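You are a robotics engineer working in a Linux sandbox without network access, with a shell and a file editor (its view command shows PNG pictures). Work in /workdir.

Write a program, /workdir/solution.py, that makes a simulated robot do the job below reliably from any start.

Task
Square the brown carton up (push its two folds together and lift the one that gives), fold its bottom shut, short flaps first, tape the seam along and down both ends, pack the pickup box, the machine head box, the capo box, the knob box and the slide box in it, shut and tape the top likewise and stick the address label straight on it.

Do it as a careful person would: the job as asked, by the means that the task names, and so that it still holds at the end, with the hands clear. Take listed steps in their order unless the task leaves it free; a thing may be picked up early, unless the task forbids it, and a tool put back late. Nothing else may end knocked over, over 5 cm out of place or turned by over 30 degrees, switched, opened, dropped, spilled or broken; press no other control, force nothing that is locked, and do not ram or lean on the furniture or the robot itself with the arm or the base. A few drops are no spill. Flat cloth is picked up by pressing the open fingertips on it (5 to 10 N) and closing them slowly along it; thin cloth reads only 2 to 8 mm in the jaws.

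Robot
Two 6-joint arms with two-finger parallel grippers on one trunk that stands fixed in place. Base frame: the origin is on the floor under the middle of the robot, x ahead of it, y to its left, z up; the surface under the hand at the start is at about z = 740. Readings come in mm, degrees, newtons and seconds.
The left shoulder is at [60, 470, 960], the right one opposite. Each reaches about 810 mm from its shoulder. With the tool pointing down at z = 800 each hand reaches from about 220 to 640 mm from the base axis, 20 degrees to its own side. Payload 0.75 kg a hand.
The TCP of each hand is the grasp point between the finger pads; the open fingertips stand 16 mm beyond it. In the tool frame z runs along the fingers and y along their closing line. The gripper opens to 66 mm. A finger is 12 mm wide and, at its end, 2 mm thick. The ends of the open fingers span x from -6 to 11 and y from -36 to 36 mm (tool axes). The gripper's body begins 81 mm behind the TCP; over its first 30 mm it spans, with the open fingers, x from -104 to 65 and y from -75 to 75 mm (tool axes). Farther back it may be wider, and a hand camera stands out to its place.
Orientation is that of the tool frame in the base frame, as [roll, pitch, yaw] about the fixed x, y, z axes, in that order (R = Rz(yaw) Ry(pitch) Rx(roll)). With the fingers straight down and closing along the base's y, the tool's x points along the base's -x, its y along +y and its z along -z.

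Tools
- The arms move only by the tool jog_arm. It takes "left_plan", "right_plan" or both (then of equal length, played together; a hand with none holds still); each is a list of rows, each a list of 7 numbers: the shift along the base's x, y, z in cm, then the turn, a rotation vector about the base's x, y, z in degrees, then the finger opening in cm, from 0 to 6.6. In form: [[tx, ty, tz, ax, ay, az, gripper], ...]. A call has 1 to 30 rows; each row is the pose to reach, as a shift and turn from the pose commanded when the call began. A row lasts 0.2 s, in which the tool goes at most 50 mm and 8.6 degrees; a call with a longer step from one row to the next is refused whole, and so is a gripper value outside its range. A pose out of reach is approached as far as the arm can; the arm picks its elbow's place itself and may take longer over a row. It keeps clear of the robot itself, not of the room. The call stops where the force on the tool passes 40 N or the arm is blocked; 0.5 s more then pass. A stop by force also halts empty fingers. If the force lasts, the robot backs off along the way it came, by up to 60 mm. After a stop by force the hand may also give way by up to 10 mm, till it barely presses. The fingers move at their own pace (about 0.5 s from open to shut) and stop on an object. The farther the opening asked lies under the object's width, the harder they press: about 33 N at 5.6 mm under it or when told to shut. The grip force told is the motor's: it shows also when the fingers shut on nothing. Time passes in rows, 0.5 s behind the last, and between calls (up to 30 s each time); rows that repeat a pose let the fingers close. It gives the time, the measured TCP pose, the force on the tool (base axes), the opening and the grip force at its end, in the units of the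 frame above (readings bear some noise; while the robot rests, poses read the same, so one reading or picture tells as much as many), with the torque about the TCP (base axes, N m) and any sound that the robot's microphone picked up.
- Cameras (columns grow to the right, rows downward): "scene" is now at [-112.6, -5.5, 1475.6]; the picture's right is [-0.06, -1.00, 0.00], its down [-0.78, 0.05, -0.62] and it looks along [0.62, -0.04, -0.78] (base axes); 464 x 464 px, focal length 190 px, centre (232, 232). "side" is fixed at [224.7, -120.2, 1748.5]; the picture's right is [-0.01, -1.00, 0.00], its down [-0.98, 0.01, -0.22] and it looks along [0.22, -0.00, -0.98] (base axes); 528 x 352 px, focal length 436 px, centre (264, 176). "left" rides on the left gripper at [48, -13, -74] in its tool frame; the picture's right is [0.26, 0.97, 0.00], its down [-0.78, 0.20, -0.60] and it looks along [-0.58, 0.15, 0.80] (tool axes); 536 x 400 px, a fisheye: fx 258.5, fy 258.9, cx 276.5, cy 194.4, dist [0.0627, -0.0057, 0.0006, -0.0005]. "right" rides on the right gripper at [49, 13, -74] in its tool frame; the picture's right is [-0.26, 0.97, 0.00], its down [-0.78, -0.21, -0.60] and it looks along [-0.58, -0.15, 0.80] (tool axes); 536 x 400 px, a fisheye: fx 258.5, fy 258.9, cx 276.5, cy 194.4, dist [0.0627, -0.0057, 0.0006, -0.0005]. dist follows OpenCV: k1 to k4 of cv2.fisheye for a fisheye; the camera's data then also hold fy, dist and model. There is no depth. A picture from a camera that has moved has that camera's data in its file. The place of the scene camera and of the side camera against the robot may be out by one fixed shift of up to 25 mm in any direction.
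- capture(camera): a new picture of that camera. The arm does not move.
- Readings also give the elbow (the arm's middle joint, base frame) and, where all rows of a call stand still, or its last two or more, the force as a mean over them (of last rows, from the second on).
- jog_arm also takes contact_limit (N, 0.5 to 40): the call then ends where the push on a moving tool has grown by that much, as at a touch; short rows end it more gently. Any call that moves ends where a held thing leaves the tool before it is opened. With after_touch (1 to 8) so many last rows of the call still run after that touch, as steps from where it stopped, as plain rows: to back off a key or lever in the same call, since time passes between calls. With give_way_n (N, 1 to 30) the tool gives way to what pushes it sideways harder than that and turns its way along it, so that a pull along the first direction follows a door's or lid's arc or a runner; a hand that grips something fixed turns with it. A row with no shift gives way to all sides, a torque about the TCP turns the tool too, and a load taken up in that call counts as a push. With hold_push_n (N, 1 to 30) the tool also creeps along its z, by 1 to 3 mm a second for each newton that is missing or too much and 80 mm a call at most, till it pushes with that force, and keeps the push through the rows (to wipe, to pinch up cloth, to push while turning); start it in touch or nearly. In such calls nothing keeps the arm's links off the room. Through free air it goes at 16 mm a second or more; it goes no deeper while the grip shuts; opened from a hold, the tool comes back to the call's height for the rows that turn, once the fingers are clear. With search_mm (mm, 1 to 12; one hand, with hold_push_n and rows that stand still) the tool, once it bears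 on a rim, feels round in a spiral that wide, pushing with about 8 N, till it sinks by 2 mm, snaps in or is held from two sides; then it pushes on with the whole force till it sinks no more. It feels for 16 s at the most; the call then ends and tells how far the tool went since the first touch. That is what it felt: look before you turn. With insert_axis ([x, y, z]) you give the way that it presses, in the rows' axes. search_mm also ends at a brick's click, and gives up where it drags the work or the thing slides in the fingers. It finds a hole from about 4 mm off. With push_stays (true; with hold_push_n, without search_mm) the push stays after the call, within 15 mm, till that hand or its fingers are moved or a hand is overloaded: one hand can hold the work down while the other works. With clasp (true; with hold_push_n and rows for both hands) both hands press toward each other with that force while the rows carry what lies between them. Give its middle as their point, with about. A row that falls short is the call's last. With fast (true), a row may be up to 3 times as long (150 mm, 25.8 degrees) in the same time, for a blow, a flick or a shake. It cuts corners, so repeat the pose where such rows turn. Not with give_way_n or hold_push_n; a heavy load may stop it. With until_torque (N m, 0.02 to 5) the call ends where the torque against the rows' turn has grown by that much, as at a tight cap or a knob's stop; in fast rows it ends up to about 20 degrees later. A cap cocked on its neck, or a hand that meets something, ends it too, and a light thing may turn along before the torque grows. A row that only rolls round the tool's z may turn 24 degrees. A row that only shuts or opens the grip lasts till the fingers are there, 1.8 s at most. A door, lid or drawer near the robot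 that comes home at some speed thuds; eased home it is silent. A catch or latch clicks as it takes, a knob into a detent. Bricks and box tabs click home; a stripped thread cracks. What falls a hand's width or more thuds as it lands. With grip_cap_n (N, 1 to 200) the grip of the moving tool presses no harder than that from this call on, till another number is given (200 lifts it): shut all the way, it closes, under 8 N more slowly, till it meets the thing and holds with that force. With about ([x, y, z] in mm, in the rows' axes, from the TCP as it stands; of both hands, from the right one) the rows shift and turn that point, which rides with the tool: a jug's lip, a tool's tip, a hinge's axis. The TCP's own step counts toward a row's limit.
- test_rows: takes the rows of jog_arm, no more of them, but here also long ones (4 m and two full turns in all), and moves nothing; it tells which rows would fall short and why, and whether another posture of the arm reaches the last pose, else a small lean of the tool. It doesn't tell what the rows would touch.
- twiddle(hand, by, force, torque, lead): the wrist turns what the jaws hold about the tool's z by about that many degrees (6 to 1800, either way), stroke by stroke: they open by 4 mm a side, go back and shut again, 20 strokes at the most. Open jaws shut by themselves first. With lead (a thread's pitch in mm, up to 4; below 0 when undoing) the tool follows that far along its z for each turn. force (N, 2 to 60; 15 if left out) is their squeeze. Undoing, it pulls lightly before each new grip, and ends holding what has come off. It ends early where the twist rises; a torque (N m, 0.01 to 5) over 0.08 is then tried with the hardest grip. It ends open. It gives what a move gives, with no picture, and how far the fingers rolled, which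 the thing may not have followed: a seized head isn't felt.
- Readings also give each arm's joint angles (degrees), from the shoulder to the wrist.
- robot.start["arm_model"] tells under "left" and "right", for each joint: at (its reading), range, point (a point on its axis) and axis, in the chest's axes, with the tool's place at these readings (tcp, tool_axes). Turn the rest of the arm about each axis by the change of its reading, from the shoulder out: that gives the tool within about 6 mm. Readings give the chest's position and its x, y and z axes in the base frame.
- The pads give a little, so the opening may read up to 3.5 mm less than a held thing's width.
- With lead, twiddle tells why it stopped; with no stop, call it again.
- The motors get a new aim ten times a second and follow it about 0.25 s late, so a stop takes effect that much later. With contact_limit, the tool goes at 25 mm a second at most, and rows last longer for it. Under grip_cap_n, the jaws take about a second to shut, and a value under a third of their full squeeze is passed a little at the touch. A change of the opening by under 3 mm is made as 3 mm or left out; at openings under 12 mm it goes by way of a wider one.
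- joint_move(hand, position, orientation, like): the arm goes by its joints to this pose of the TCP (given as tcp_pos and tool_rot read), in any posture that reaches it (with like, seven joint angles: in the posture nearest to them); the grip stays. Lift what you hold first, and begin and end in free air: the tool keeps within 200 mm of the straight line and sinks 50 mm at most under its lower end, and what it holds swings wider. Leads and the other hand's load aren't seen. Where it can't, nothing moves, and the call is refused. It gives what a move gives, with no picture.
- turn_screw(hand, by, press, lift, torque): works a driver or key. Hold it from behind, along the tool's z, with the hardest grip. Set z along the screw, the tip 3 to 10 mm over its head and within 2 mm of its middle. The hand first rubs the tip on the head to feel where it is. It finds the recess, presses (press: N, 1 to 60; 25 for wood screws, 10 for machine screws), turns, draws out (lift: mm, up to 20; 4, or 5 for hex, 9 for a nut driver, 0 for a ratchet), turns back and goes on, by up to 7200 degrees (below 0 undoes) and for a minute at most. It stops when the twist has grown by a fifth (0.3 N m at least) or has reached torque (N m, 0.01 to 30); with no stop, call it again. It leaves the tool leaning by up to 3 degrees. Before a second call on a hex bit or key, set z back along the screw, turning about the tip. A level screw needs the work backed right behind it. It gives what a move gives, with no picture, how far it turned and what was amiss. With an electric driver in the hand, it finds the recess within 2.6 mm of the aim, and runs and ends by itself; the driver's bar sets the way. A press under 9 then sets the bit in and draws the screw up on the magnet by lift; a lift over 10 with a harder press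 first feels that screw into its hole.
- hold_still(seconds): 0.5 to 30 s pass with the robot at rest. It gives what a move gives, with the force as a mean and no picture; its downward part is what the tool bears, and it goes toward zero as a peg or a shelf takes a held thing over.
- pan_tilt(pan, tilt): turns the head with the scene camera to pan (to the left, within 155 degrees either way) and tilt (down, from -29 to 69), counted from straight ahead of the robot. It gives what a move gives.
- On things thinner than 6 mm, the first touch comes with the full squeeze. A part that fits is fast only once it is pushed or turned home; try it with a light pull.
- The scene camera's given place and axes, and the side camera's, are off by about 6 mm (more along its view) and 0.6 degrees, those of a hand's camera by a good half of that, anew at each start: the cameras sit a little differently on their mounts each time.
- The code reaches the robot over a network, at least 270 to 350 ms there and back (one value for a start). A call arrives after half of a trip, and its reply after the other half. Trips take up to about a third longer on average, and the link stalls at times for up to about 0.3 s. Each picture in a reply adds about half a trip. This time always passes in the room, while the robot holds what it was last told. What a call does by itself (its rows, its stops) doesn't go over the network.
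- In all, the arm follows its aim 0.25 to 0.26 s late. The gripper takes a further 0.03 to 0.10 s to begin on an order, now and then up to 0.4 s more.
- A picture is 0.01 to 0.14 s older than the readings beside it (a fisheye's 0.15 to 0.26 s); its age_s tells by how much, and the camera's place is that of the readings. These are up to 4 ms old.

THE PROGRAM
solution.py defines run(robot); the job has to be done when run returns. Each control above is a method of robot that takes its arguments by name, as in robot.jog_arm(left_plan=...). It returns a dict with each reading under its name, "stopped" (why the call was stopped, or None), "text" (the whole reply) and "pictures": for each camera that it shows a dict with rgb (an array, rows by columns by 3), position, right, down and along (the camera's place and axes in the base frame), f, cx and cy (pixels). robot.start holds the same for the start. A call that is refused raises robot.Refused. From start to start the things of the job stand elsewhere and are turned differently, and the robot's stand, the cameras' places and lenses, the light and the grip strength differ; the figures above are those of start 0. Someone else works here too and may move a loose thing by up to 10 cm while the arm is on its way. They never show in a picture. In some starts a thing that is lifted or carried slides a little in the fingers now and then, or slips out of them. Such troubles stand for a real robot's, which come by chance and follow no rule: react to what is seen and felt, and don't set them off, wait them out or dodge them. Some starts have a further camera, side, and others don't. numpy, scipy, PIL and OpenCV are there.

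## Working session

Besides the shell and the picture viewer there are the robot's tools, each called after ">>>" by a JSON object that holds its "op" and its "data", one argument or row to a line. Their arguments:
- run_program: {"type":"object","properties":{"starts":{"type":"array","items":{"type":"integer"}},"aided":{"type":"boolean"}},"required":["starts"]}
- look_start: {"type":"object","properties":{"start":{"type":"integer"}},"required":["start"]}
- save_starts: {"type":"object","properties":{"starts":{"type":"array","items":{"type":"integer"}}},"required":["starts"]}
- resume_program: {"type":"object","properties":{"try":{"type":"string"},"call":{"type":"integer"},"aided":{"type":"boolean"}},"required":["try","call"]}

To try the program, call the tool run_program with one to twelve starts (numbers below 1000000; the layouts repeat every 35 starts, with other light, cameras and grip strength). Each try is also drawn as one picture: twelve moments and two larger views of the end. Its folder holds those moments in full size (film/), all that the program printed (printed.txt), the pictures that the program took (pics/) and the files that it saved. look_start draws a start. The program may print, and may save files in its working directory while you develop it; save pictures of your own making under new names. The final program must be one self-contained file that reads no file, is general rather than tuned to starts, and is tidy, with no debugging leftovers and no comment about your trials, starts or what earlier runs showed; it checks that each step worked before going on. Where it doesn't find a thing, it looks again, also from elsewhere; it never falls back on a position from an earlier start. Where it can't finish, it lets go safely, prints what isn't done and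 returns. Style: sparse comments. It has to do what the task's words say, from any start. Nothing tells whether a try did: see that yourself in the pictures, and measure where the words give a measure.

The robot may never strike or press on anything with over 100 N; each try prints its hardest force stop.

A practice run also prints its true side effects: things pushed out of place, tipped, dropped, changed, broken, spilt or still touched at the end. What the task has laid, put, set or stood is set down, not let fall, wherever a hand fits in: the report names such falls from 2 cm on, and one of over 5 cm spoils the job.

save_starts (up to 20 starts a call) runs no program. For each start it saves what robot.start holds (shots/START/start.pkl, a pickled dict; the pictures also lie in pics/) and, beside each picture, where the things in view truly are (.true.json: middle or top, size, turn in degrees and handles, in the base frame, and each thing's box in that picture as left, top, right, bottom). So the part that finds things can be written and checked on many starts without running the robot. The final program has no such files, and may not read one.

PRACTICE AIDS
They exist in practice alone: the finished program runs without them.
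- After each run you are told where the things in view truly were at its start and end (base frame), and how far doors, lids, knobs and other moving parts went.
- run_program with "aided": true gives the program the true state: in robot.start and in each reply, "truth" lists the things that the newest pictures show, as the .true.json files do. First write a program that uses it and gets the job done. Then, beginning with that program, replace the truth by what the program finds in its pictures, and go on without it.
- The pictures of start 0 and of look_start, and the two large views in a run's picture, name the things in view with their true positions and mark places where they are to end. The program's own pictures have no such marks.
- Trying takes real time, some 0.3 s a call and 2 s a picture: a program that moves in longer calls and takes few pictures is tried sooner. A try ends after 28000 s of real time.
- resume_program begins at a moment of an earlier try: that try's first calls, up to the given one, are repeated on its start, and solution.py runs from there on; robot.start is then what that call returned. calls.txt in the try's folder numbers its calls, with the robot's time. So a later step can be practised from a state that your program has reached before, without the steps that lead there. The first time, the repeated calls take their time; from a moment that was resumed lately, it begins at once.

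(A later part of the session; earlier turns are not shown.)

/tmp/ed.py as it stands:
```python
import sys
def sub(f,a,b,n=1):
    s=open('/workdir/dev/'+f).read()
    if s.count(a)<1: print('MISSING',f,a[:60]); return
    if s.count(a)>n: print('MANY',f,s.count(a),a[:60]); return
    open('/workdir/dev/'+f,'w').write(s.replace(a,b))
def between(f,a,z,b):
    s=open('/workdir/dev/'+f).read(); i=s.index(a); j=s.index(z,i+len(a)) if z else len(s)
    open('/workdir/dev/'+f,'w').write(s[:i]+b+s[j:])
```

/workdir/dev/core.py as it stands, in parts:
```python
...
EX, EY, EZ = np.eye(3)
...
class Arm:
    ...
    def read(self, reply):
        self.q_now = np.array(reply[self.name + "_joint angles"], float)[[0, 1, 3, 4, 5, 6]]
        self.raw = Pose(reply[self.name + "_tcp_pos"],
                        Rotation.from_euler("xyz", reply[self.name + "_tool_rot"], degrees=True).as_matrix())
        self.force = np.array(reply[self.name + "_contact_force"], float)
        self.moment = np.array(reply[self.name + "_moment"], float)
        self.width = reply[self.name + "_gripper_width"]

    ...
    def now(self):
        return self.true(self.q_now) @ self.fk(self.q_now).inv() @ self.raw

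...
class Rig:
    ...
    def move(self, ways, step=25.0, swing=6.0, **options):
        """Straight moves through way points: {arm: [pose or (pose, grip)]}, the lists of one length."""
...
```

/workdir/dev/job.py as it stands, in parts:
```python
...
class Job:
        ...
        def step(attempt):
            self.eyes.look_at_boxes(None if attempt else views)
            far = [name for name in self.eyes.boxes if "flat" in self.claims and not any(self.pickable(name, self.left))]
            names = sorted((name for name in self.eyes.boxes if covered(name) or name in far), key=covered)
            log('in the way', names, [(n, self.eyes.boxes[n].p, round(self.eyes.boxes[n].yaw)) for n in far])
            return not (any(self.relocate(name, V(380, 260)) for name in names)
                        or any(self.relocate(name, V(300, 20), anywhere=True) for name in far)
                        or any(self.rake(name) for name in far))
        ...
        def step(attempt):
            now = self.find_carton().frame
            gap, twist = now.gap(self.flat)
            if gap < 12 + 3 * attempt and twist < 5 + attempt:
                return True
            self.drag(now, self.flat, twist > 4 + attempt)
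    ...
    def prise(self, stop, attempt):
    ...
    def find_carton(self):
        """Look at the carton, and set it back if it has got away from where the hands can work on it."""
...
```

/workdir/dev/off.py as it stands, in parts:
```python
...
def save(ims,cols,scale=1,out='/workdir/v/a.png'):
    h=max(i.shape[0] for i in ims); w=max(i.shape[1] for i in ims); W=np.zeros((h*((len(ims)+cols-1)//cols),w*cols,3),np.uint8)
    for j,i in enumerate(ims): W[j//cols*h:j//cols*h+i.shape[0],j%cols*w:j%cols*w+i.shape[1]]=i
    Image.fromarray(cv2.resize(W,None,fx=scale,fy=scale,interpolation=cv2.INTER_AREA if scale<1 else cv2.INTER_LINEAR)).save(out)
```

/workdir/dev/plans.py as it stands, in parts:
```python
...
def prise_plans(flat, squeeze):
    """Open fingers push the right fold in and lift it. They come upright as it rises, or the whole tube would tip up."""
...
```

```bash
cd /workdir && ls runs | tail -15 && grep -n "def " dev/job.py | head -100
```

```text
118_start141
118_start142
118_start143
119_start145
119_start151
119_start154
119_start164
119_start166
119_start168
119_start169
119_start171
119_start173
119_start174
119_start175
119_start177
13:def far_from(places, points, distance):
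18:    def __init__(self, robot):
27:    def carton(self):
31:    def claimed(self):
34:    def steps(self):
41:    def do(self, step):
44:    def let_go(self):
61:    def retry(self, action, times, failure):
74:    def draw_back(self):
84:    def together(self, ways, **options):
89:    def feel(self, poses, push):
101:    def bear_on(self, arm, deepest, push):
108:    def heard(self):
113:    def outline(self, pose, size, ends=0.0, sides=0.0):
118:    def spots(self, name, centre, claimed):
134:    def reachable(self, arm, tool, name, limit=28, ignore=(), height=85):
137:    def pickable(self, name, arm, box=None, limit=28, packing=False):
148:    def pick(self, name, arm, hold):
173:    def set_down(self, name, arm, hold, goal, ignore=()):
193:    def carry(self, name, arm, hold, goal, ignore=()):
213:    def relocate(self, name, centre, suits=None, anywhere=False):
227:    def rakes(self, name):
240:    def rake(self, name):
260:    def clear(self, views=None):
264:        def step(attempt):
276:    def site(self, name, spots, sweep, tasks):
302:    def lay_out(self):
306:        def standing(spot):
336:    def make_room(self):
341:        def step(attempt):
349:    def drag(self, start, goal, turning):
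368:    def square(self):
369:        def step(attempt):
382:    def approach(self, arm, plans, grip):
388:    def skim(self, arm, near, down, ahead, height):
397:    def set_stop(self):
405:    def prise(self, stop, attempt):
426:    def crease(self, stop):
453:    def swings(self, carton, goal):
457:        def cost(swerve):
468:    def swing(self, carton, goal):
492:    def upend(self):
493:        def step(_):
503:    def clasp(self, start, end, quarter=0):
522:    def find_carton(self):
544:    def turn_on_side(self):
545:        def step(_):
555:    def spread(self):
558:        def step(_):
571:    def fold_shut(self):
575:        def step(attempt):
593:    def fold_short(self, depth, aside):
611:    def fold_long(self, arm):
622:    def can_hoist(self, gun, limit):
625:    def gun_moves(self, gun):
652:    def gun_move(self, gun):
659:    def ready_gun(self):
684:    def fetch_gun(self):
705:    def carry_gun(self, hold):
711:    def has_gun(self):
719:    def return_gun(self, _=0):
726:        def plans():
749:    def tape(self):
750:        def step(attempt):
768:    def tape_way(self):
772:    def start_tape(self, attempt):
809:    def run_tape(self):
813:        def roll(poses, step):
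850:    def pack(self):
857:    def pack_box(self, name):
863:        def goal(watcher=None):
886:    def label(self):
891:    def plan_label(self, label):
906:    def peel(self, attempt):
922:    def lay(self, _):
942:    def smooth(self, attempt):
```

```bash
cd /workdir && sed -n 300,470p dev/job.py
```

```text
        return best[1]

    def lay_out(self):
        """Choose where the carton is to stand, to lie on its side and to be opened."""
        left, right, now = self.left, self.right, self.carton.frame

        def standing(spot):
            low, high = spot + EZ * UPRIGHT, spot + EZ * BOTTOM_UP
            yield from ((left, short_flap_plans(rim)) for rim in (low, high))
            yield from ((left, near_flap_plans(low, -18)), (left, span_plans(low)), (left, steady_plans(low)))
            yield from ((right, far_flap_plans(low, -18)), (right, wedge_plans(low)))
            yield from ((arm, spread_plans(arm, low, 0)) for arm in (left, right))
        self.work = self.site("standing", around(WORK, (0, -12), (0, -15, -30), (0, -5)),
                              lambda spot: Carton(spot + EZ * UPRIGHT, True, 90, (0, 0, -30, -30), True).sweep([spot, spot]), standing)

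        shut = Carton(self.work + EZ * BOTTOM_UP, True, 90, [90] * 4)
        upright, turning = self.work + EZ * UPRIGHT, lambda spot: (shut.frame - EZ * BALANCE, spot @ ON_SIDE, 90)
        self.lying = self.site(
            "lying", around(place(452, -170, TABLE, -66), (0, -15, -30), (0, -15, -30, -45, -60), (0, 7, 14)),
            lambda spot: np.vstack([shut.sweep(clasp_way(*turning(spot))),
                                    Carton(spot, floored=True).sweep(swing_way(Carton(spot, floored=True), upright))]),
            lambda spot: [(arm, clasp_plans(arm, *turning(spot))) for arm in (left, right)]
            + [(right, swing_plans(Carton(spot, floored=True), upright))])

        corners = cuboid((408, 264, 0))[0] + EX * WIDE
        moved = lambda spot: np.linalg.norm(spot @ corners - now @ corners, axis=1).mean()
        spots = [place(x, y, TABLE, yaw) for x in range(350, 451, 20) for y in range(-310, 21, 15)
                 for yaw in {np.clip(now.yaw, -100, -76), -104, -96, -88, -76}]
        self.flat = self.site(
            "flat", [(0, now)] + [(4 + moved(spot) / 12, spot) for spot in spots],
            lambda spot: np.vstack([self.carton.sweep([now, spot], spot is not now),
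                                    Carton(spot).sweep(swing_way(Carton(spot), shut.frame))]),
            lambda spot: [(left, stop_plans(spot)), (right, prise_plans(spot @ Pose(EX * 8), 44)), (left, crease_plans(spot)),
                          (right, swing_plans(Carton(spot, skew=86), shut.frame))]
            + [(left, drag_plans(left, now.toward(spot, 0.5), spot, (-70, -108)))] * int(now.gap(spot)[1] > 5))

    def make_room(self):
        self.eyes.look_at_carton()
        self.lay_out()
        self.clear()

        def step(attempt):
            now = self.find_carton().frame
            gap, twist = now.gap(self.flat)
            if gap < 12 + 3 * attempt and twist < 5 + attempt:
                return True
            self.drag(now, self.flat, twist > 4 + attempt)
        self.retry(step, 7, "the flat carton doesn't slide")

    def drag(self, start, goal, turning):
        rig, ignore = self.rig, ("table", "carton")
        goal = start.toward(goal, min(1, 35 / max(start.gap(goal)[1], 1)))
        plans = {self.left: drag_plans(self.left, start, goal, (-70, -108)), self.right: drag_plans(self.right, start, goal, (190, 150))}
        if not turning or any(rig.choose(arm, plans[arm], ignore)[1] is None for arm in plans):
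            middle = V(WIDE, 0, 0)
            goal = start + (goal @ middle - start @ middle)
            plans = {self.right: drag_plans(self.right, start, goal, [WIDE])}
        legs = {arm: rig.begin(arm, plans[arm], 40, ignore) for arm in plans}
        rig.move({arm: legs[arm][0] for arm in legs}, step=15)
        deeper = self.feel({arm: legs[arm][0][-1] for arm in legs}, 11)
        note(self, 'drag1', *legs)
        rig.move({arm: [pose + deeper[arm] for pose in legs[arm][1]] for arm in legs}, step=8)
        note(self, 'drag2', *legs)
        rig.move({arm: legs[arm][2] for arm in legs}, step=12)
        self.eyes.expect(frame=goal, skew=2)

    # -- squaring up

    def square(self):
        def step(attempt):
            skew = self.find_carton().skew
            if skew > 75:
                return True
            if 5 < skew < 20:
                # Half open, it would tip up whole, so it is pressed flat again.
                self.drag(self.carton.frame, self.flat, False)
            stop = self.set_stop()
            if skew < 20:
                self.prise(stop, attempt)
            self.crease(stop)
        self.retry(step, 12, "the carton doesn't square up")

    def approach(self, arm, plans, grip):
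        """Go to the start of some plans, look at the carton from there and correct the start."""
        self.rig.begin(arm, plans(self.carton), grip, ("table", "carton"))
        self.rig.settle(arm)
        return self.rig.begin(arm, plans(self.eyes.look_at_carton()), grip, ("table", "carton"))

    def skim(self, arm, near, down, ahead, height):
        """Fingers that are pressed along the table jam, so they feel for it and then go at a height over it."""
        self.rig.move({arm: near}, step=12)
        self.rig.settle(arm)
        self.rig.move({arm: down}, step=4)
        clear = EZ * (np.clip(arm.now.p[2] - down.p[2], 0, 11) + height)
        note(self, 'felt', arm)
        self.rig.move({arm: [down + clear, ahead + clear]}, step=4)

    def set_stop(self):
        near, (down, ahead), (upright,), leave = self.approach(self.left, lambda tube: stop_plans(tube.frame), 0)
        ahead = ahead if self.carton.skew < 20 else upright
        self.skim(self.left, near[1], down, ahead, 3)
        self.rig.move({self.left: ahead}, step=4)
        note(self, 'stop', self.left)
        return upright, leave

    def prise(self, stop, attempt):
        rig, left, right = self.rig, self.left, self.right
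        near, touch, lift, swing, leave = self.approach(right, lambda tube: prise_plans(tube.frame, 44 + 4 * (attempt % 4)), 66)
        # The next time, the fingers go higher if they jam now, and lower if they miss the fold.
        height, self.skimming = self.skimming, min(self.skimming + 1.5, 1)
        # With the arm turned far to the left, they dig down as they push.
        self.skim(right, near[1], *touch, height + np.clip((right.q[0] + 5) * 0.45, 0, 4))
        self.skimming = max(height - 2, -4.5)
        note(self, 'touch', left, right)
        rig.move({right: lift}, step=4)
        note(self, 'lifted', left, right)
        if (right.now.p - right.aim.p) @ self.carton.frame.R[:, 0] > 30:
            rig.move({right: lift[::-1] + [near[1]]}, step=10)
            raise Mishap("the fold doesn't lift")
        self.together({left: [stop[0]], right: swing}, step=8)
        note(self, 'swung', left, right)
        self.eyes.expect(skew=30)
        rig.move({right: leave + [leave[-1] + EZ * 40]}, step=10)
        if self.eyes.look_at_carton().skew > 5:
            self.skimming = height

    def crease(self, stop):
        rig, left, right = self.rig, self.left, self.right
        near, cradle, (firm,), leave = self.approach(right, lambda tube: cradle_plans(tube.frame, tube.skew), 45)
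        if self.carton.skew < 18:
            raise Mishap("the carton has fallen flat")
        rig.move({right: near[1]}, step=12)
        rig.settle(right)
        rig.move({right: cradle}, step=6)
        note(self, 'arc', left, right)
        self.bear_on(right, firm, 19)
        note(self, 'cradled', left, right)
        rig.move({left: stop[1]}, step=10)
        self.eyes.expect(skew=90)
        near, fold, back = self.approach(left, lambda tube: crease_plans(tube.frame), 0)
        if abs(self.carton.skew - 90) < 12:
            self.bear_on(right, firm + self.carton.frame.R[:, 0] * np.clip(2.5 * (self.carton.skew - 91), -10, 10), 27)
            note(self, 'firm', right)
            with suppress(Mishap):
                rig.move({left: near + fold}, step=8)
            note(self, 'creased', left, right)
            # From wherever it has got to, the hand goes back the way it came, or it would hook the tube.
            rig.move({left: [pose for pose in back if pose.gap(back[-1])[0] <= left.aim.gap(back[-1])[0]]}, step=12)
            self.eyes.expect(skew=85, flaps=(48, 0, 0, 0))
        rig.move({right: leave}, step=5)

    # -- turning it

    def swings(self, carton, goal):
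        """Plans to carry the carton by a flap that keep it clear of what stands near, if there are any."""
        gaps = self.room.gauge(("table", "stand", "carton"))

        def cost(swerve):
            gap = gaps(dots(carton.sweep(swing_way(carton, goal, swerve), 2))).min()
            return np.linalg.norm(swerve) / 6 + 2 * max(0, 20 - gap)
        swerves = sorted(map(np.array, product((0, -30), (0, -35, -70, 35), (0, 20))), key=cost)
        for limit, swerve in product((40, np.inf), swerves):
            plans = swing_plans(carton, goal, swerve)
            if self.rig.choose(self.right, plans, ("carton",), lenient=True)[0] < limit:
                log('swerve', swerve, round(cost(swerve)))
                return plans
        return None

    def swing(self, carton, goal):
        """Carry the carton by a flap till it is as a goal has it. False where the arm can't."""
        rig, arm, plans = self.rig, self.right, self.swings(carton, goal.rim)
```

```bash
cd /workdir && sed -n 13,112p dev/job.py; grep -n "def prise_plans" -A32 dev/plans.py; grep -n "def stop_plans" -A22 dev/plans.py; cat dev/aid.py | head -80
```

```text
def far_from(places, points, distance):
    return np.all([np.linalg.norm(points - place, axis=1) > distance for place in places], axis=0)


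class Job:
    def __init__(self, robot):
        self.rig = Rig(robot)
        self.left, self.right = self.rig.arms
        self.room, self.eyes = self.rig.room, Eyes(self.rig)
        self.hold = self.first_hold = self.gun_home = self.sticker = self.work = self.lying = self.flat = None
        self.packed, self.claims, self.awkward, self.skimming = {}, {}, False, -2.5
        self.barred, self.spoilt = [], []

    @property
    def carton(self):
        return self.eyes.carton

    @property
    def claimed(self):
        return np.any(list(self.claims.values()), axis=0)

    def steps(self):
        return [("find the things", self.eyes.survey), ("make room", self.make_room), ("square the carton up", self.square),
                ("stand it bottom up", self.upend), ("fold the bottom shut", self.fold_shut), ("tape the bottom", self.tape),
                ("turn it on its side", self.turn_on_side), ("stand it upright", self.upend), ("spread the flaps", self.spread),
                ("pack the boxes", self.pack), ("fold the top shut", self.fold_shut), ("tape the top", self.tape),
                ("stick the label on", self.label)]

    def do(self, step):
        self.retry(lambda _: step() or True, 3, "a move keeps failing")

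    def let_go(self):
        """Set down what the hands hold, and take them away."""
        failures = (Trouble, self.rig.robot.Refused)
        with suppress(*failures):
            self.retry(self.return_gun, 2, "the tape gun isn't put back")
        for arm in self.rig.arms:
            with suppress(*failures):
                if arm.load:
                    self.rig.move({arm: arm.aim - EZ * (arm.aim.p[2] - TABLE - 15)}, step=5, contact_limit=10)
            arm.bear()
            self.rig.fingers(arm, max(30, min(66, arm.width + 20)))
        with suppress(*failures):
            self.draw_back()
            self.eyes.stand_back()

    # -- small means

    def retry(self, action, times, failure):
        """Repeat an action till it tells that its aim is reached."""
        for attempt in range(times):
            try:
                if action(attempt):
                    return
            except Mishap as mishap:
                print("trying again:", mishap)
                log('MISHAP', mishap)
                self.awkward = isinstance(mishap, Awkward)
                self.draw_back()
        raise Trouble(failure)

    def draw_back(self):
        for arm in self.rig.arms:
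            back, up = -arm.aim.R[:, 2] * 35, EZ * 65
            for shifts in ((back, back + up), (back + up,), (up,), (back,)):
                way = [arm.aim + shift for shift in shifts]
                if arm.aim.p[2] < 1020 and arm.follow(dense([arm.aim, *way])):
                    with suppress(Mishap):
                        self.rig.move({arm: way}, step=12)
                        break

    def together(self, ways, **options):
        """Both hands through their legs at once, whatever the legs' lengths."""
        count = max(map(len, ways.values()))
        self.rig.move({arm: [way[min(k, len(way) - 1)] for k in range(count)] for arm, way in ways.items()}, **options)

    def feel(self, poses, push):
        """Go down from some poses till each hand bears with some force on what lies there. Gives the further shifts."""
        idle, shifts = {arm: arm.force[2] for arm in poses}, {arm: np.zeros(3) for arm in poses}
        for _ in range(4 if DRY else 8):
            lacking = {arm: push - (arm.force[2] - idle[arm]) for arm in poses if arm.force[2] - idle[arm] < push - 2}
            if not lacking:
                break
            for arm in lacking:
                shifts[arm] = shifts[arm] - EZ * np.clip(lacking[arm] / 2.5, 2, 4)
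            self.rig.move({arm: poses[arm] + shifts[arm] for arm in lacking})
        return shifts

    def bear_on(self, arm, deepest, push):
        """Go on toward a pose in steps, till the hand bears down with some force."""
        for k, pose in enumerate(dense([arm.aim, deepest], 4)[1:]):
            # At first the joints' friction adds to the reading.
            if arm.force[2] < push or k < 2 and np.linalg.norm(arm.force) < push + 6:
                self.rig.move({arm: pose})

    def heard(self):
        return re.findall(r"rip|snap", " ".join(self.rig.sounds))

    # -- the small boxes

24:def prise_plans(flat, squeeze):
25-    """Open fingers push the right fold in and lift it. They come upright as it rises, or the whole tube would tip up."""
26-    def plan(slant):
27-        at = lambda x, z, lean=slant: resting(V(x, 0, z), pointing(180, lean), 66)
28-        end = LONG + 2 * WIDE
29-        arc = lambda skew, more, under, lean=slant: at(LONG + 2 * WIDE * cosd(skew) - more, 2 * WIDE * sind(skew) - under, lean)
30-        return [[at(end + 16, 70), at(end + 16, 14)], [at(end + 16, -4), at(end - 18, -4)],
31-                [at(end - squeeze + 8, 12), at(end - squeeze, 26), arc(18, squeeze, 6), arc(30, squeeze - 14, 9, 40), arc(42, 17, 13, 29)],
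32-                [arc(56, 12, 15, 20), arc(70, 9, 15, 14), arc(90, 8, 15, 14)], [arc(60, 0, 12, 20), arc(40, -10, 8, 29), arc(30, -40, 2, 35)]]
33-    return inside(flat, [plan(slant) for slant in (49, 45, 53)])
34-
35-
36-def cradle_plans(tube, skew):
37-    """Open fingers take the upper right edge, bring it upright and bear down on it."""
38-    def plan(head, roll):
39-        def at(angle, deep, down=0.0):
40-            R = pointing(180 + head, min(55, 90 - angle / 2), roll)
41-            return tip(V(LONG + 163 * cosd(angle), 0, CARD + 163 * sind(angle) - down) + R[:, 2] * deep, R)
42-        arc = [at(angle, 24, max(0, angle - 50) * 0.15) for angle in np.linspace(min(skew + 8, 88), 90, 5)]
43-        return [[at(skew, -30) + EZ * 50, at(skew, -25)], [at(skew, 15), *arc], [arc[-1] + V(6, 0, -12)],
44-                [arc[-1] + V(x, 0, z) for x, z in ((12, 1), (24, 13), (66, 44))]]
45-    return inside(tube, [plan(head, roll) for head in (0, 8, -8) for roll in (90, -90)])
46-
47-
48-def crease_plans(tube):
49-    """Shut fingers fold the left short flap in, which then keeps the tube square. They slide down it, which steadies the tube."""
50-    def plan(head, lean):
51-        R = pointing(head, lean)
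52-        at = lambda a, r=55, z=92: tip(V(-LONG + r * sind(a) - 7 * cosd(a), 4 - HIGH / 2 - r * cosd(a) - 7 * sind(a), z), R)
53-        fold = [at(-15), at(10), at(35), at(60, 57, 88), at(80, 62, 80), at(105, 66, 70)]
54-        return [[at(-25) + V(-35, 0, 60), at(-25) - EX * 15], fold, [at(80, 62, 80), at(40), at(5), at(-25) + V(-35, 0, 60)]]
55-    return inside(tube, [plan(head, lean) for lean in (68, 64, 60) for head in (55, 48, 63)])
56-
14:def stop_plans(flat):
15-    """Shut fingers stand on the table against the carton's left fold."""
16-    def plan(y, lean, head, roll):
17-        at = lambda s, z, lean: resting(V(s - LONG, y, z), pointing(head, lean, roll), 0)
18-        return [[at(-16, 70, lean), at(-16, 14, lean)], [at(-16, -6, lean), at(7, -6, lean)], [at(4, -5, 41)],
19-                [at(-25, 15, 38), at(-25, 75, 38)]]
20-    return inside(flat, [plan(y, lean, head, roll) for y, lean in ((-8, 32), (-8, 41), (-22, 41))
21-                         for head in (0, 12, 24, -12, -24) for roll in (90, -90)])
22-
23-
24-def prise_plans(flat, squeeze):
25-    """Open fingers push the right fold in and lift it. They come upright as it rises, or the whole tube would tip up."""
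26-    def plan(slant):
27-        at = lambda x, z, lean=slant: resting(V(x, 0, z), pointing(180, lean), 66)
28-        end = LONG + 2 * WIDE
29-        arc = lambda skew, more, under, lean=slant: at(LONG + 2 * WIDE * cosd(skew) - more, 2 * WIDE * sind(skew) - under, lean)
30-        return [[at(end + 16, 70), at(end + 16, 14)], [at(end + 16, -4), at(end - 18, -4)],
31-                [at(end - squeeze + 8, 12), at(end - squeeze, 26), arc(18, squeeze, 6), arc(30, squeeze - 14, 9, 40), arc(42, 17, 13, 29)],
32-                [arc(56, 12, 15, 20), arc(70, 9, 15, 14), arc(90, 8, 15, 14)], [arc(60, 0, 12, 20), arc(40, -10, 8, 29), arc(30, -40, 2, 35)]]
33-    return inside(flat, [plan(slant) for slant in (49, 45, 53)])
34-
35-
36-def cradle_plans(tube, skew):

import pickle
np.set_printoptions(precision=1,suppress=True,linewidth=200)
def truth(r): return {t['name']:t for t in r.get('truth',[])}
def cstate(r):
    T=truth(r); s=''
    c=T.get('brown carton')
    if c: s+=f"C{[int(x) for x in c['centre']]} yaw{c['yaw']:.0f} tilt{c['tilt']} "
    for n,t in sorted(T.items()):
        if 'now' in t and 'carton' in n: s+=''.join(w[0] for w in n.split()[2:])+f"={t['now']:g} "
    return s
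def log(*a):
    with open('log.txt','a') as f: print(*a,file=f)
def show(rig,tag,*arms):
    log(f"{tag} t{rig.reply['clock']:.0f}",*[f"{a.name[0]}{a.now.p} e{a.now.p-a.aim.p} F{a.force} w{a.width}" for a in arms],'|',cstate(rig.reply), *[l for l in rig.reply['text'].split('\n') if 'sound' in l or 'heard' in l])
def snap(rig,*cams):
    for c in cams: r=rig.robot.capture(camera=c)
    return r
def goto(rig,goals,grip=None):
    for a,p in goals.items():
        q=a.ik(p,a.q)
        if q is None: raise Trouble(f'{a.name} no ik {p.p}')
        rig.travel(a,q,grip)
CAMT={'left':Pose(V(48,-13,-74),axes(V(-0.58,0.15,0.80),x=V(0.26,0.97,0))),'right':Pose(V(49,13,-74),axes(V(-0.58,-0.15,0.80),x=V(-0.26,0.97,0)))}
def look(h,target,along,dist,up):
    return Pose(target-unit(along)*dist,axes(along,y=np.asarray(up,float)))@CAMT[h].inv()
import io, base64
class Counted:
    T={}; last=0; R=None; LINES=set(); first=0
    def __init__(s,robot,n=0): s._r=robot; s.n=n; s.start=robot.start; s.Refused=robot.Refused
    def __getattr__(s,k):
        f=getattr(s._r,k)
        def g(**kw):
            s.n+=1; Counted.last=s.n; r=f(**kw)
            for l in r['text'].split('\n'):
                key=re.sub(r'[-0-9.]+','',l)
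                if key not in Counted.LINES and 'truly' not in l:
                    Counted.LINES.add(key)
                    if s.n>s.first+12: log('TEXT',s.n,l[:300])
            if k!='capture': Counted.T={}; Counted.R={q:v for q,v in r.items() if q.startswith(('left','right'))}
            else:
                Counted.T.update(truth(r))
                with open('looks.pkl','ab') as o: pickle.dump((s.n,kw['camera'],Counted.R,r.get('truth')),o)
            return r
        return g
def checkpoint(name,obj,robot):
    class P(pickle.Pickler):
        def persistent_id(s,o):
            if o is robot: return 'robot'
            if isinstance(o,type) and globals().get(o.__name__) is o and o.__module__==Pose.__module__: return o.__name__
            if isinstance(o,np.ndarray) and o.dtype==np.uint8 and o.size>200000: return 'none'
    with open(f'ck_{name}.pkl','wb') as f:
        pickle.dump(robot.n,f); P(f).dump(obj)
    log('CHECKPOINT',name,robot.n)
def restore(robot):
    class U(pickle.Unpickler):
        def persistent_load(s,k): return robot if k=='robot' else None if k=='none' else globals()[k]
    got=[]
    for c in CKPT if isinstance(CKPT,list) else [CKPT]:
        f=io.BytesIO(base64.b64decode(c)); got.append((pickle.load(f),U(f).load()))
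    robot.n,o=min(got,key=lambda g:abs(g[1].rig.reply['clock']-robot.start.get('clock',0)))
    Counted.first=robot.n
    o.eyes.__dict__.setdefault('ways',{}); o.__dict__.setdefault('barred',[]); o.__dict__.setdefault('spoilt',[]); o.__dict__.setdefault('awkward',False); o.__dict__.setdefault('skimming',-2.5)
    if 'wall' not in o.room and o.eyes.top is not None: o.room['wall']=(Pose((300,min(GRID[o.eyes.top][:,1].min(),-720)-110,1000)),(2000,200,1000))
    return o
def cal20(rig):
    L,R=rig.arms
    L.offset,L.shift=V(0.31,0.33,-0.47,-1.32,-0.31,-1.17),V(-3.56,-1.61,-0.31)
    R.offset,R.shift=V(0.95,-0.05,0.29,-3.31,1.71,2.29),V(6.71,3.86,0.81)
def view(arm,target,along,dist,zmin=800,avoid=()):
    """feasible pose whose camera sits at target-along*dist and looks roughly at target"""
    best=None
    for extra in (0,40,80,120,160,220):
      for roll in range(-180,180,20):
        for ax in (0,15,30,-15):
          for ay in (0,20,-20):
            P=look(arm.name,target,along,dist+extra,EZ if abs(unit(along)[2])<0.95 else EX)
            C=P@CAMT[arm.name]; C=C@Pose((0,0,0),Rz(roll)@Rx(-ax)@Ry(ay)); P=C@CAMT[arm.name].inv()
            pts=P@np.array([[0,36,16],[0,-36,16],[65,0,-62],[-104,0,-100],[-104,0,-150],[0,75,-81],[0,-75,-81],[0,0,-200.]])
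            if pts[:,2].min()<zmin: continue
```

```bash
cd /workdir && cat runs/119_start177/log.txt | /tmp/f 170 | grep -n -i "felt\|touch\|lifted\|MISHAP\|stop \|swung\|step" | head -70
```

```text
67:felt #298 l e[1.6 1.6 5.3] F[-10.5 -9.4 18.3] w0 | 
68:stop #300 l e[2.7 2. 7.6] F[-7.3 -4.7 13.7] w0 | 
72:felt #308 r e[1.1 1.3 4.6] F[ 9.9 -8.8 26.8] w66 | 
73:touch #309 l e[2.9 5.4 7.3] F[-6.5 -3.3 11.5] w0 r e[7.2 5.6 2.3] F[16.2 -1.9 10.3] w66 | 
76:STOP stopped in row 16 (right hand): the force on the tool passed its limit at 40 N (the readings are from after the stop); the commanded pose is now the measured one []
77:MISHAP stopped in row 16 (right hand): the force on the tool passed its limit at 40 N (the readings are from after the stop); the commanded pose is now the measured one
84:felt #334 l e[-1.3 -0.7 5.4] F[-13. -15.1 21.2] w0 | 
85:stop #336 l e[-0.7 1.4 5.2] F[-12.5 -11.5 20.4] w0 | 
89:felt #346 r e[-0.3 -1.8 4.8] F[10.8 -9.2 25. ] w66 | 
90:touch #347 l e[-1.4 4. 5.2] F[-11. -5.9 17.1] w0 r e[6.4 2.8 2.1] F[17.6 -2.6 16.2] w66 | 
91:STOP stopped in row 15 (right hand): the force on the tool passed its limit at 41 N (the readings are from after the stop); the commanded pose is now the measured one []
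92:MISHAP stopped in row 15 (right hand): the force on the tool passed its limit at 41 N (the readings are from after the stop); the commanded pose is now the measured one
99:felt #368 l e[0.5 0. 5.5] F[-11. -14.5 20.9] w0 | 
100:stop #370 l e[1.6 2.2 7.5] F[-5.9 -6.9 13.8] w0 | 
103:MISHAP the right arm can't work at [ 306. -288. 837.]
113:felt #401 l e[0.8 2.3 5.4] F[-10.1 -10.3 16.7] w0 | 
114:stop #403 l e[2.1 2. 5.2] F[-14.6 -9.3 18.6] w0 | 
118:felt #417 r e[-0.5 -1.1 4.6] F[ 9.3 -9.4 26.8] w66 | 
119:touch #418 l e[1.3 4.2 5.1] F[-12.2 -5.2 18.5] w0 r e[6.3 4.9 3.3] F[19.9 -3. 17.5] w66 | 
121:STOP stopped in row 9 (left hand): the force on the tool passed its limit at 42 N (the readings are from after the stop); the commanded pose is now the measured one []
122:MISHAP stopped in row 9 (left hand): the force on the tool passed its limit at 42 N (the readings are from after the stop); the commanded pose is now the measured one
130:felt #438 l e[-0.5 2.5 5.5] F[ -8.6 -12.9 15.6] w0 | 
131:stop #440 l e[2. 4.8 7.7] F[-6.4 -5.7 16.1] w0 | 
135:felt #452 r e[ 0.7 -0.8 4.8] F[15.3 -5.9 26.4] w66 | 
136:touch #453 l e[1.6 8.8 7.1] F[-8.1 -3.3 15.3] w0 r e[5.8 1.3 0.6] F[18.5 -2.6 8.5] w66 | 
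137:STOP stopped in row 16 (right hand): the force on the tool passed its limit at 41 N (the readings are from after the stop); the commanded pose is now the measured one []
138:MISHAP stopped in row 16 (right hand): the force on the tool passed its limit at 41 N (the readings are from after the stop); the commanded pose is now the measured one
144:felt #475 l e[-0.3 0.9 5.3] F[ -8.8 -15.2 18.3] w0 | 
145:stop #477 l e[1.7 2.8 7.3] F[-4.8 -7.2 13.7] w0 | 
148:MISHAP the right arm can't work at [ 300. -286. 837.]
158:felt #509 l e[-0.5 3.5 5.3] F[-12.6 -11.1 18.9] w0 | 
159:stop #511 l e[0.4 3.9 5.2] F[-12.2 -7.7 15.9] w0 | 
163:felt #528 r e[0.1 0.8 4.4] F[ 9.8 -7.3 25.6] w66 | 
164:touch #529 l e[0.4 5.5 5.2] F[-12.5 -4.8 18.5] w0 r e[7. 7.3 3.5] F[19.4 -2.9 14.5] w66 | 
165:STOP stopped in row 9 (left hand): the force on the tool passed its limit at 43 N (the readings are from after the stop); the commanded pose is now the measured one []
166:MISHAP stopped in row 9 (left hand): the force on the tool passed its limit at 43 N (the readings are from after the stop); the commanded pose is now the measured one
172:felt #552 l e[1.7 0.3 5.4] F[-11.4 -10.3 17.4] w0 | 
173:stop #554 l e[2.1 1.9 7.6] F[-6.8 -6.7 14.8] w0 | 
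177:felt #563 r e[-1.5 0.2 4.8] F[11.3 -7.7 24.1] w66 | 
178:touch #564 l e[2. 5.8 7.4] F[-10.2 -4.7 15. ] w0 r e[6.7 3.9 1.1] F[17.5 -2.9 13.9] w66 | 
179:STOP stopped in row 11 (right hand): the force on the tool passed its limit at 40 N (the readings are from after the stop); the commanded pose is now the measured one []
180:MISHAP stopped in row 11 (right hand): the force on the tool passed its limit at 40 N (the readings are from after the stop); the commanded pose is now the measured one
187:felt #584 l e[0.9 0.9 5.3] F[-10.8 -10.7 17.6] w0 | 
188:stop #586 l e[2.4 3.3 7.3] F[-5.9 -7.3 15.9] w0 | 
192:felt #595 r e[0.9 0.5 4.8] F[ 13.1 -10.7 27.5] w66 | 
193:touch #596 l e[1.3 7.8 6.7] F[-9.4 -3.5 13.1] w0 r e[6.3 5. 1. ] F[15.7 -2.2 14.9] w66 | 
194:lifted #598 l e[-7.1 14.4 5.4] F[-11.6 -0. 9.2] w0 r e[3.7 1.3 0.3] F[ 8.6 -0.3 -0.3] w66 | 
195:swung #599 l e[-6.1 8.6 4.2] F[-3.3 5.6 -0.4] w0 r e[-2. 2.9 11.4] F[ 5.2 -2.2 12.6] w66 | 
207:STOP stopped in row 25 (right hand): the held thing left the tool; the commanded pose is now the measured one []
220:felt #680 l e[0.8 1.7 5.2] F[ -6.4 -12.6 12.3] w0 | 
221:stop #682 l e[0.2 2.3 4.3] F[ -2.4 -10.8 9.1] w0 | 
232:STOP stopped in row 4 (right hand): the held thing left the tool; the commanded pose is now the measured one []
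328:begin step left 3.1 [4] 27 [58. 47.4 39.4 3.7 57.5 -7.8]
329:begin step right 2.0 [0] 36 [ 48.2 -10. 119. -3.9 50.4 13.4]
```

```bash
cd /workdir && python3 - <<'EOF'
exec(open('/tmp/ed.py').read())
sub('job.py',"self.packed, self.claims, self.awkward, self.skimming = {}, {}, False, -2.5\n        self.barred, self.spoilt = [], []",
 "self.packed, self.claims, self.barred, self.spoilt = {}, {}, [], []\n        self.awkward, self.skimming, self.squeeze = False, -2.5, 44")
sub('job.py',"        def step(attempt):\n            skew = self.find_carton().skew","        def step(_):\n            skew = self.find_carton().skew")
sub('job.py',"self.prise(stop, attempt)","self.prise(stop)")
sub('job.py',"def prise(self, stop, attempt):","def prise(self, stop):")
sub('job.py',"prise_plans(tube.frame, 44 + 4 * (attempt % 4)), 66)","prise_plans(tube.frame, self.squeeze), 66)")
sub('job.py',"""        rig.move({right: lift}, step=4)
""","""        # Likewise, they push less far if that overloads an arm, and farther if the fold stays down.
        squeeze, self.squeeze = self.squeeze, max(self.squeeze - 7, 30)
        rig.move({right: lift}, step=4)
        self.squeeze = min(squeeze + 4, 56)
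""")
sub('job.py',"""            self.skimming = height

""","""            self.skimming, self.squeeze = height, squeeze

""")
sub('job.py',"""        clear = EZ * (np.clip(arm.now.p[2] - down.p[2], 0, 11) + height)
""","""        felt = np.clip(arm.now.p[2] - down.p[2], 0, 11)
        clear = EZ * (felt + max(height, height * felt / 5))
""")
sub('aid.py',"o.__dict__.setdefault('skimming',-2.5)","o.__dict__.setdefault('skimming',-2.5); o.__dict__.setdefault('squeeze',44)")
EOF
grep -n "felt = " -B6 -A4 dev/job.py; ls runs/119_start177 | head -30; ls runs/119_start177/film; cat runs/119_start177/printed.txt | head -30
```

```text
387-
388-    def skim(self, arm, near, down, ahead, height):
389-        """Fingers that are pressed along the table jam, so they feel for it and then go at a height over it."""
390-        self.rig.move({arm: near}, step=12)
391-        self.rig.settle(arm)
392-        self.rig.move({arm: down}, step=4)
393:        felt = np.clip(arm.now.p[2] - down.p[2], 0, 11)
394-        clear = EZ * (felt + max(height, height * felt / 5))
395-        note(self, 'felt', arm)
396-        self.rig.move({arm: [down + clear, ahead + clear]}, step=4)
397-
calls.txt
ck_1.pkl
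ck_10.pkl
ck_11.pkl
ck_12.pkl
ck_13.pkl
ck_2.pkl
ck_3.pkl
ck_4.pkl
ck_5.pkl
ck_6.pkl
ck_7.pkl
ck_8.pkl
ck_9.pkl
film
film.png
log.txt
looks.pkl
pics
printed.txt
solution.py
00_0s.png
01_1303s.png
02_1721s.png
03_1877s.png
04_2025s.png
05_2110s.png
06_2209s.png
07_2313s.png
08_2474s.png
09_2480s.png
10_2513s.png
11_2584s.png
trying again: stopped in row 16 (right hand): the force on the tool passed its limit at 40 N (the readings are from after the stop); the commanded pose is now the measured one
trying again: stopped in row 15 (right hand): the force on the tool passed its limit at 41 N (the readings are from after the stop); the commanded pose is now the measured one
trying again: the right arm can't work at [ 306. -288.  837.]
trying again: stopped in row 9 (left hand): the force on the tool passed its limit at 42 N (the readings are from after the stop); the commanded pose is now the measured one
trying again: stopped in row 16 (right hand): the force on the tool passed its limit at 41 N (the readings are from after the stop); the commanded pose is now the measured one
trying again: the right arm can't work at [ 300. -286.  837.]
trying again: stopped in row 9 (left hand): the force on the tool passed its limit at 43 N (the readings are from after the stop); the commanded pose is now the measured one
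trying again: stopped in row 11 (right hand): the force on the tool passed its limit at 40 N (the readings are from after the stop); the commanded pose is now the measured one
```

```bash
cd /workdir && python3 - <<'EOF'
exec(open('/tmp/ed.py').read())
sub('job.py',"""        clear = EZ * (felt + max(height, height * felt / 5))
""","""        clear = EZ * (felt + (height if height > 0 else height * min(1, felt / 5)))
""")
EOF
python3 -c "
from PIL import Image
im=Image.open('runs/119_start177/film.png'); print(im.size)
im=Image.open('runs/119_start177/film/11_2584s.png'); print(im.size)
"; ls dev; cat dev/mo.py | head -20; ls runs/119_start177/pics | tail -8
```

```text
(1280, 1000)
(640, 400)
aid.py
base.py
bench.py
cam.py
cart.py
ck.py
cl.py
clasp.py
col.py
core.py
d.sh
da.sh
dbg.py
dry.py
eyes.py
f1.py
f2.py
f3.py
f4.py
feas.py
first.py
flap.py
gcov.py
gp.py
gunlib.py
gunpos.py
guns.pkl
head.py
job.py
kin.py
l.sh
lay.py
lib0.py
main.py
mk.sh
mo.py
mont.py
moved.py
off.py
old
ortho.py
p.sh
pic.py
pics.sh
plans.py
q.sh
rp.py
sight.py
stub.py
t1.py
t2.py
t3.py
t4.py
t5.py
t6.py
things.py
tidy.py
tl.sh
v1.py
v2.py
v3.py
v4.py
v5.py
v6.py
v7.py
v8.py
v9.py
x1.py
x2.py
x3.py
# mo.py run name[:x:y:half]... -> v/a.png
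import sys,glob
from PIL import Image
run=sorted(glob.glob('/workdir/runs/'+sys.argv[1]+'*'))[0]; ims=[]
for it in sys.argv[2:]:
    n,*crop=it.split(':'); p=(glob.glob(f'{run}/pics/{n}_*.png')+glob.glob(f'{run}/film/{n}*'))[0]; im=Image.open(p).convert('RGB'); print(p.split('/')[-1],end=' ')
    if crop: x,y,s=map(int,crop); im=im.crop((x-s,y-s*3//4,x+s,y+s*3//4))
    ims.append(im.resize((480,int(480*im.size[1]/im.size[0])),Image.LANCZOS))
c=min(3,len(ims)); h=max(i.size[1] for i in ims); m=Image.new('RGB',(480*c,h*((len(ims)+c-1)//c)))
for i,im in enumerate(ims): m.paste(im,(i%c*480,i//c*h))
m.save('/workdir/v/a.png')
989_right.json
989_right.png
994_scene.json
994_scene.png
995_side.json
995_side.png
996_right.json
996_right.png
```

View /workdir/runs/119_start177/film.png

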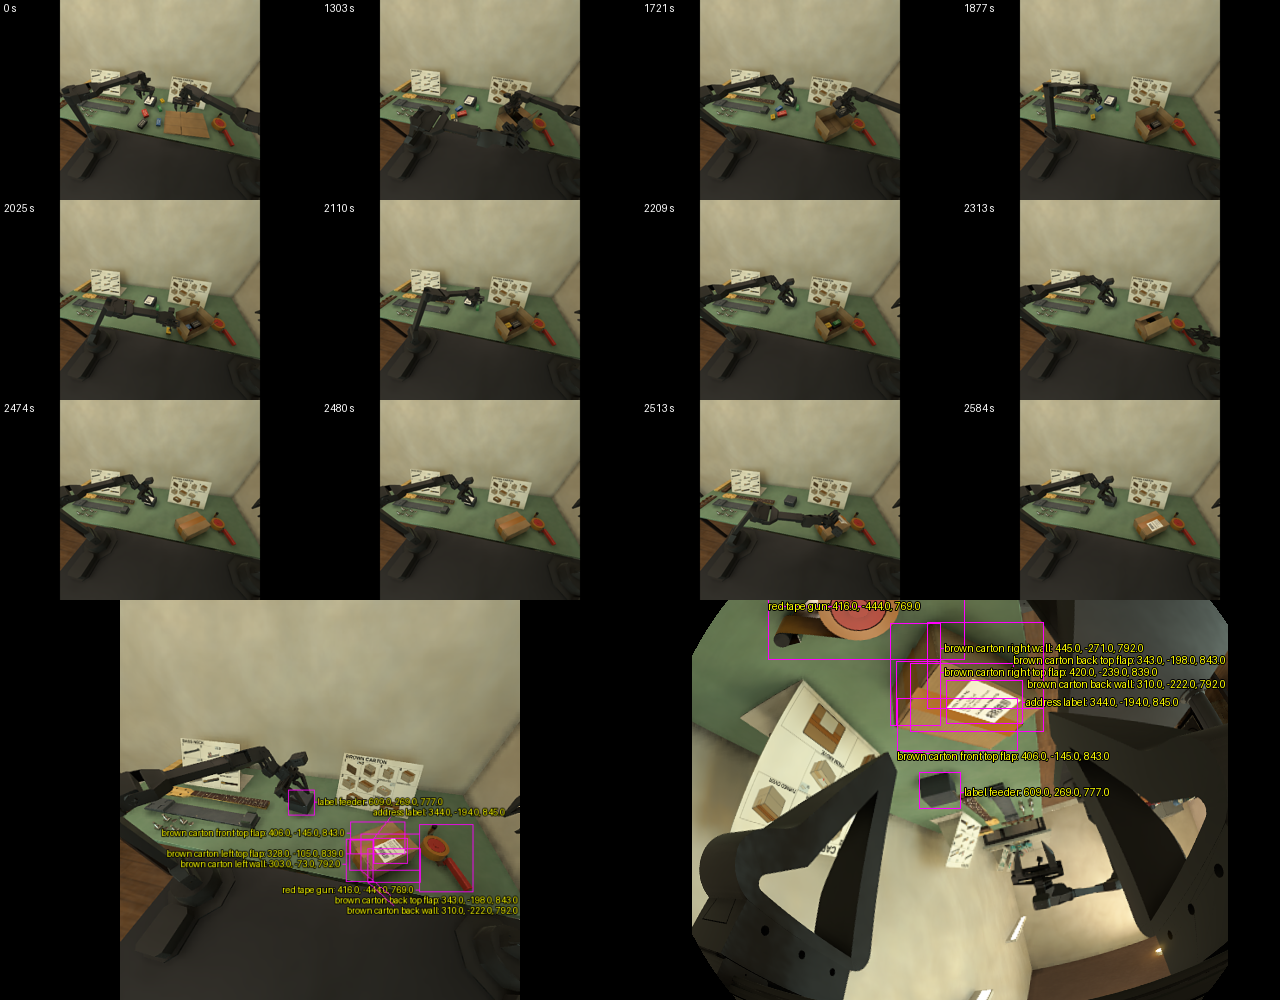

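```bash
cd /workdir && cat > dev/ends.py <<'EOF'
# ends.py batch -> v/a.png : the carton in the last hand picture of each run
import sys,glob,json,numpy as np,cv2
from PIL import Image, ImageDraw
ims=[]
for run in sorted(glob.glob(f'/workdir/runs/{sys.argv[1]}_*')):
    ps=sorted(glob.glob(run+'/pics/*_right.png'),key=lambda p:int(p.split('/')[-1].split('_')[0]))
    im=Image.open(ps[-1]).convert('RGB'); a=np.asarray(im).astype(float)
    hsv=cv2.cvtColor(np.asarray(im),cv2.COLOR_RGB2HSV)
    x,y=(int(sys.argv[2]),int(sys.argv[3])) if len(sys.argv)>2 else (290,115)
    s=int(sys.argv[4]) if len(sys.argv)>4 else 110
    c=im.crop((x-s,y-s*3//4,x+s,y+s*3//4)).resize((400,300),Image.LANCZOS)
    ImageDraw.Draw(c).text((4,4),run.split('_start')[1],fill=(255,255,0)); ims.append(c)
m=Image.new('RGB',(1600,300*((len(ims)+3)//4)))
for i,im in enumerate(ims): m.paste(im,(i%4*400,i//4*300))
m.save('/workdir/v/a.png')
EOF
python3 dev/ends.py 119
```

```text
(no output)
```

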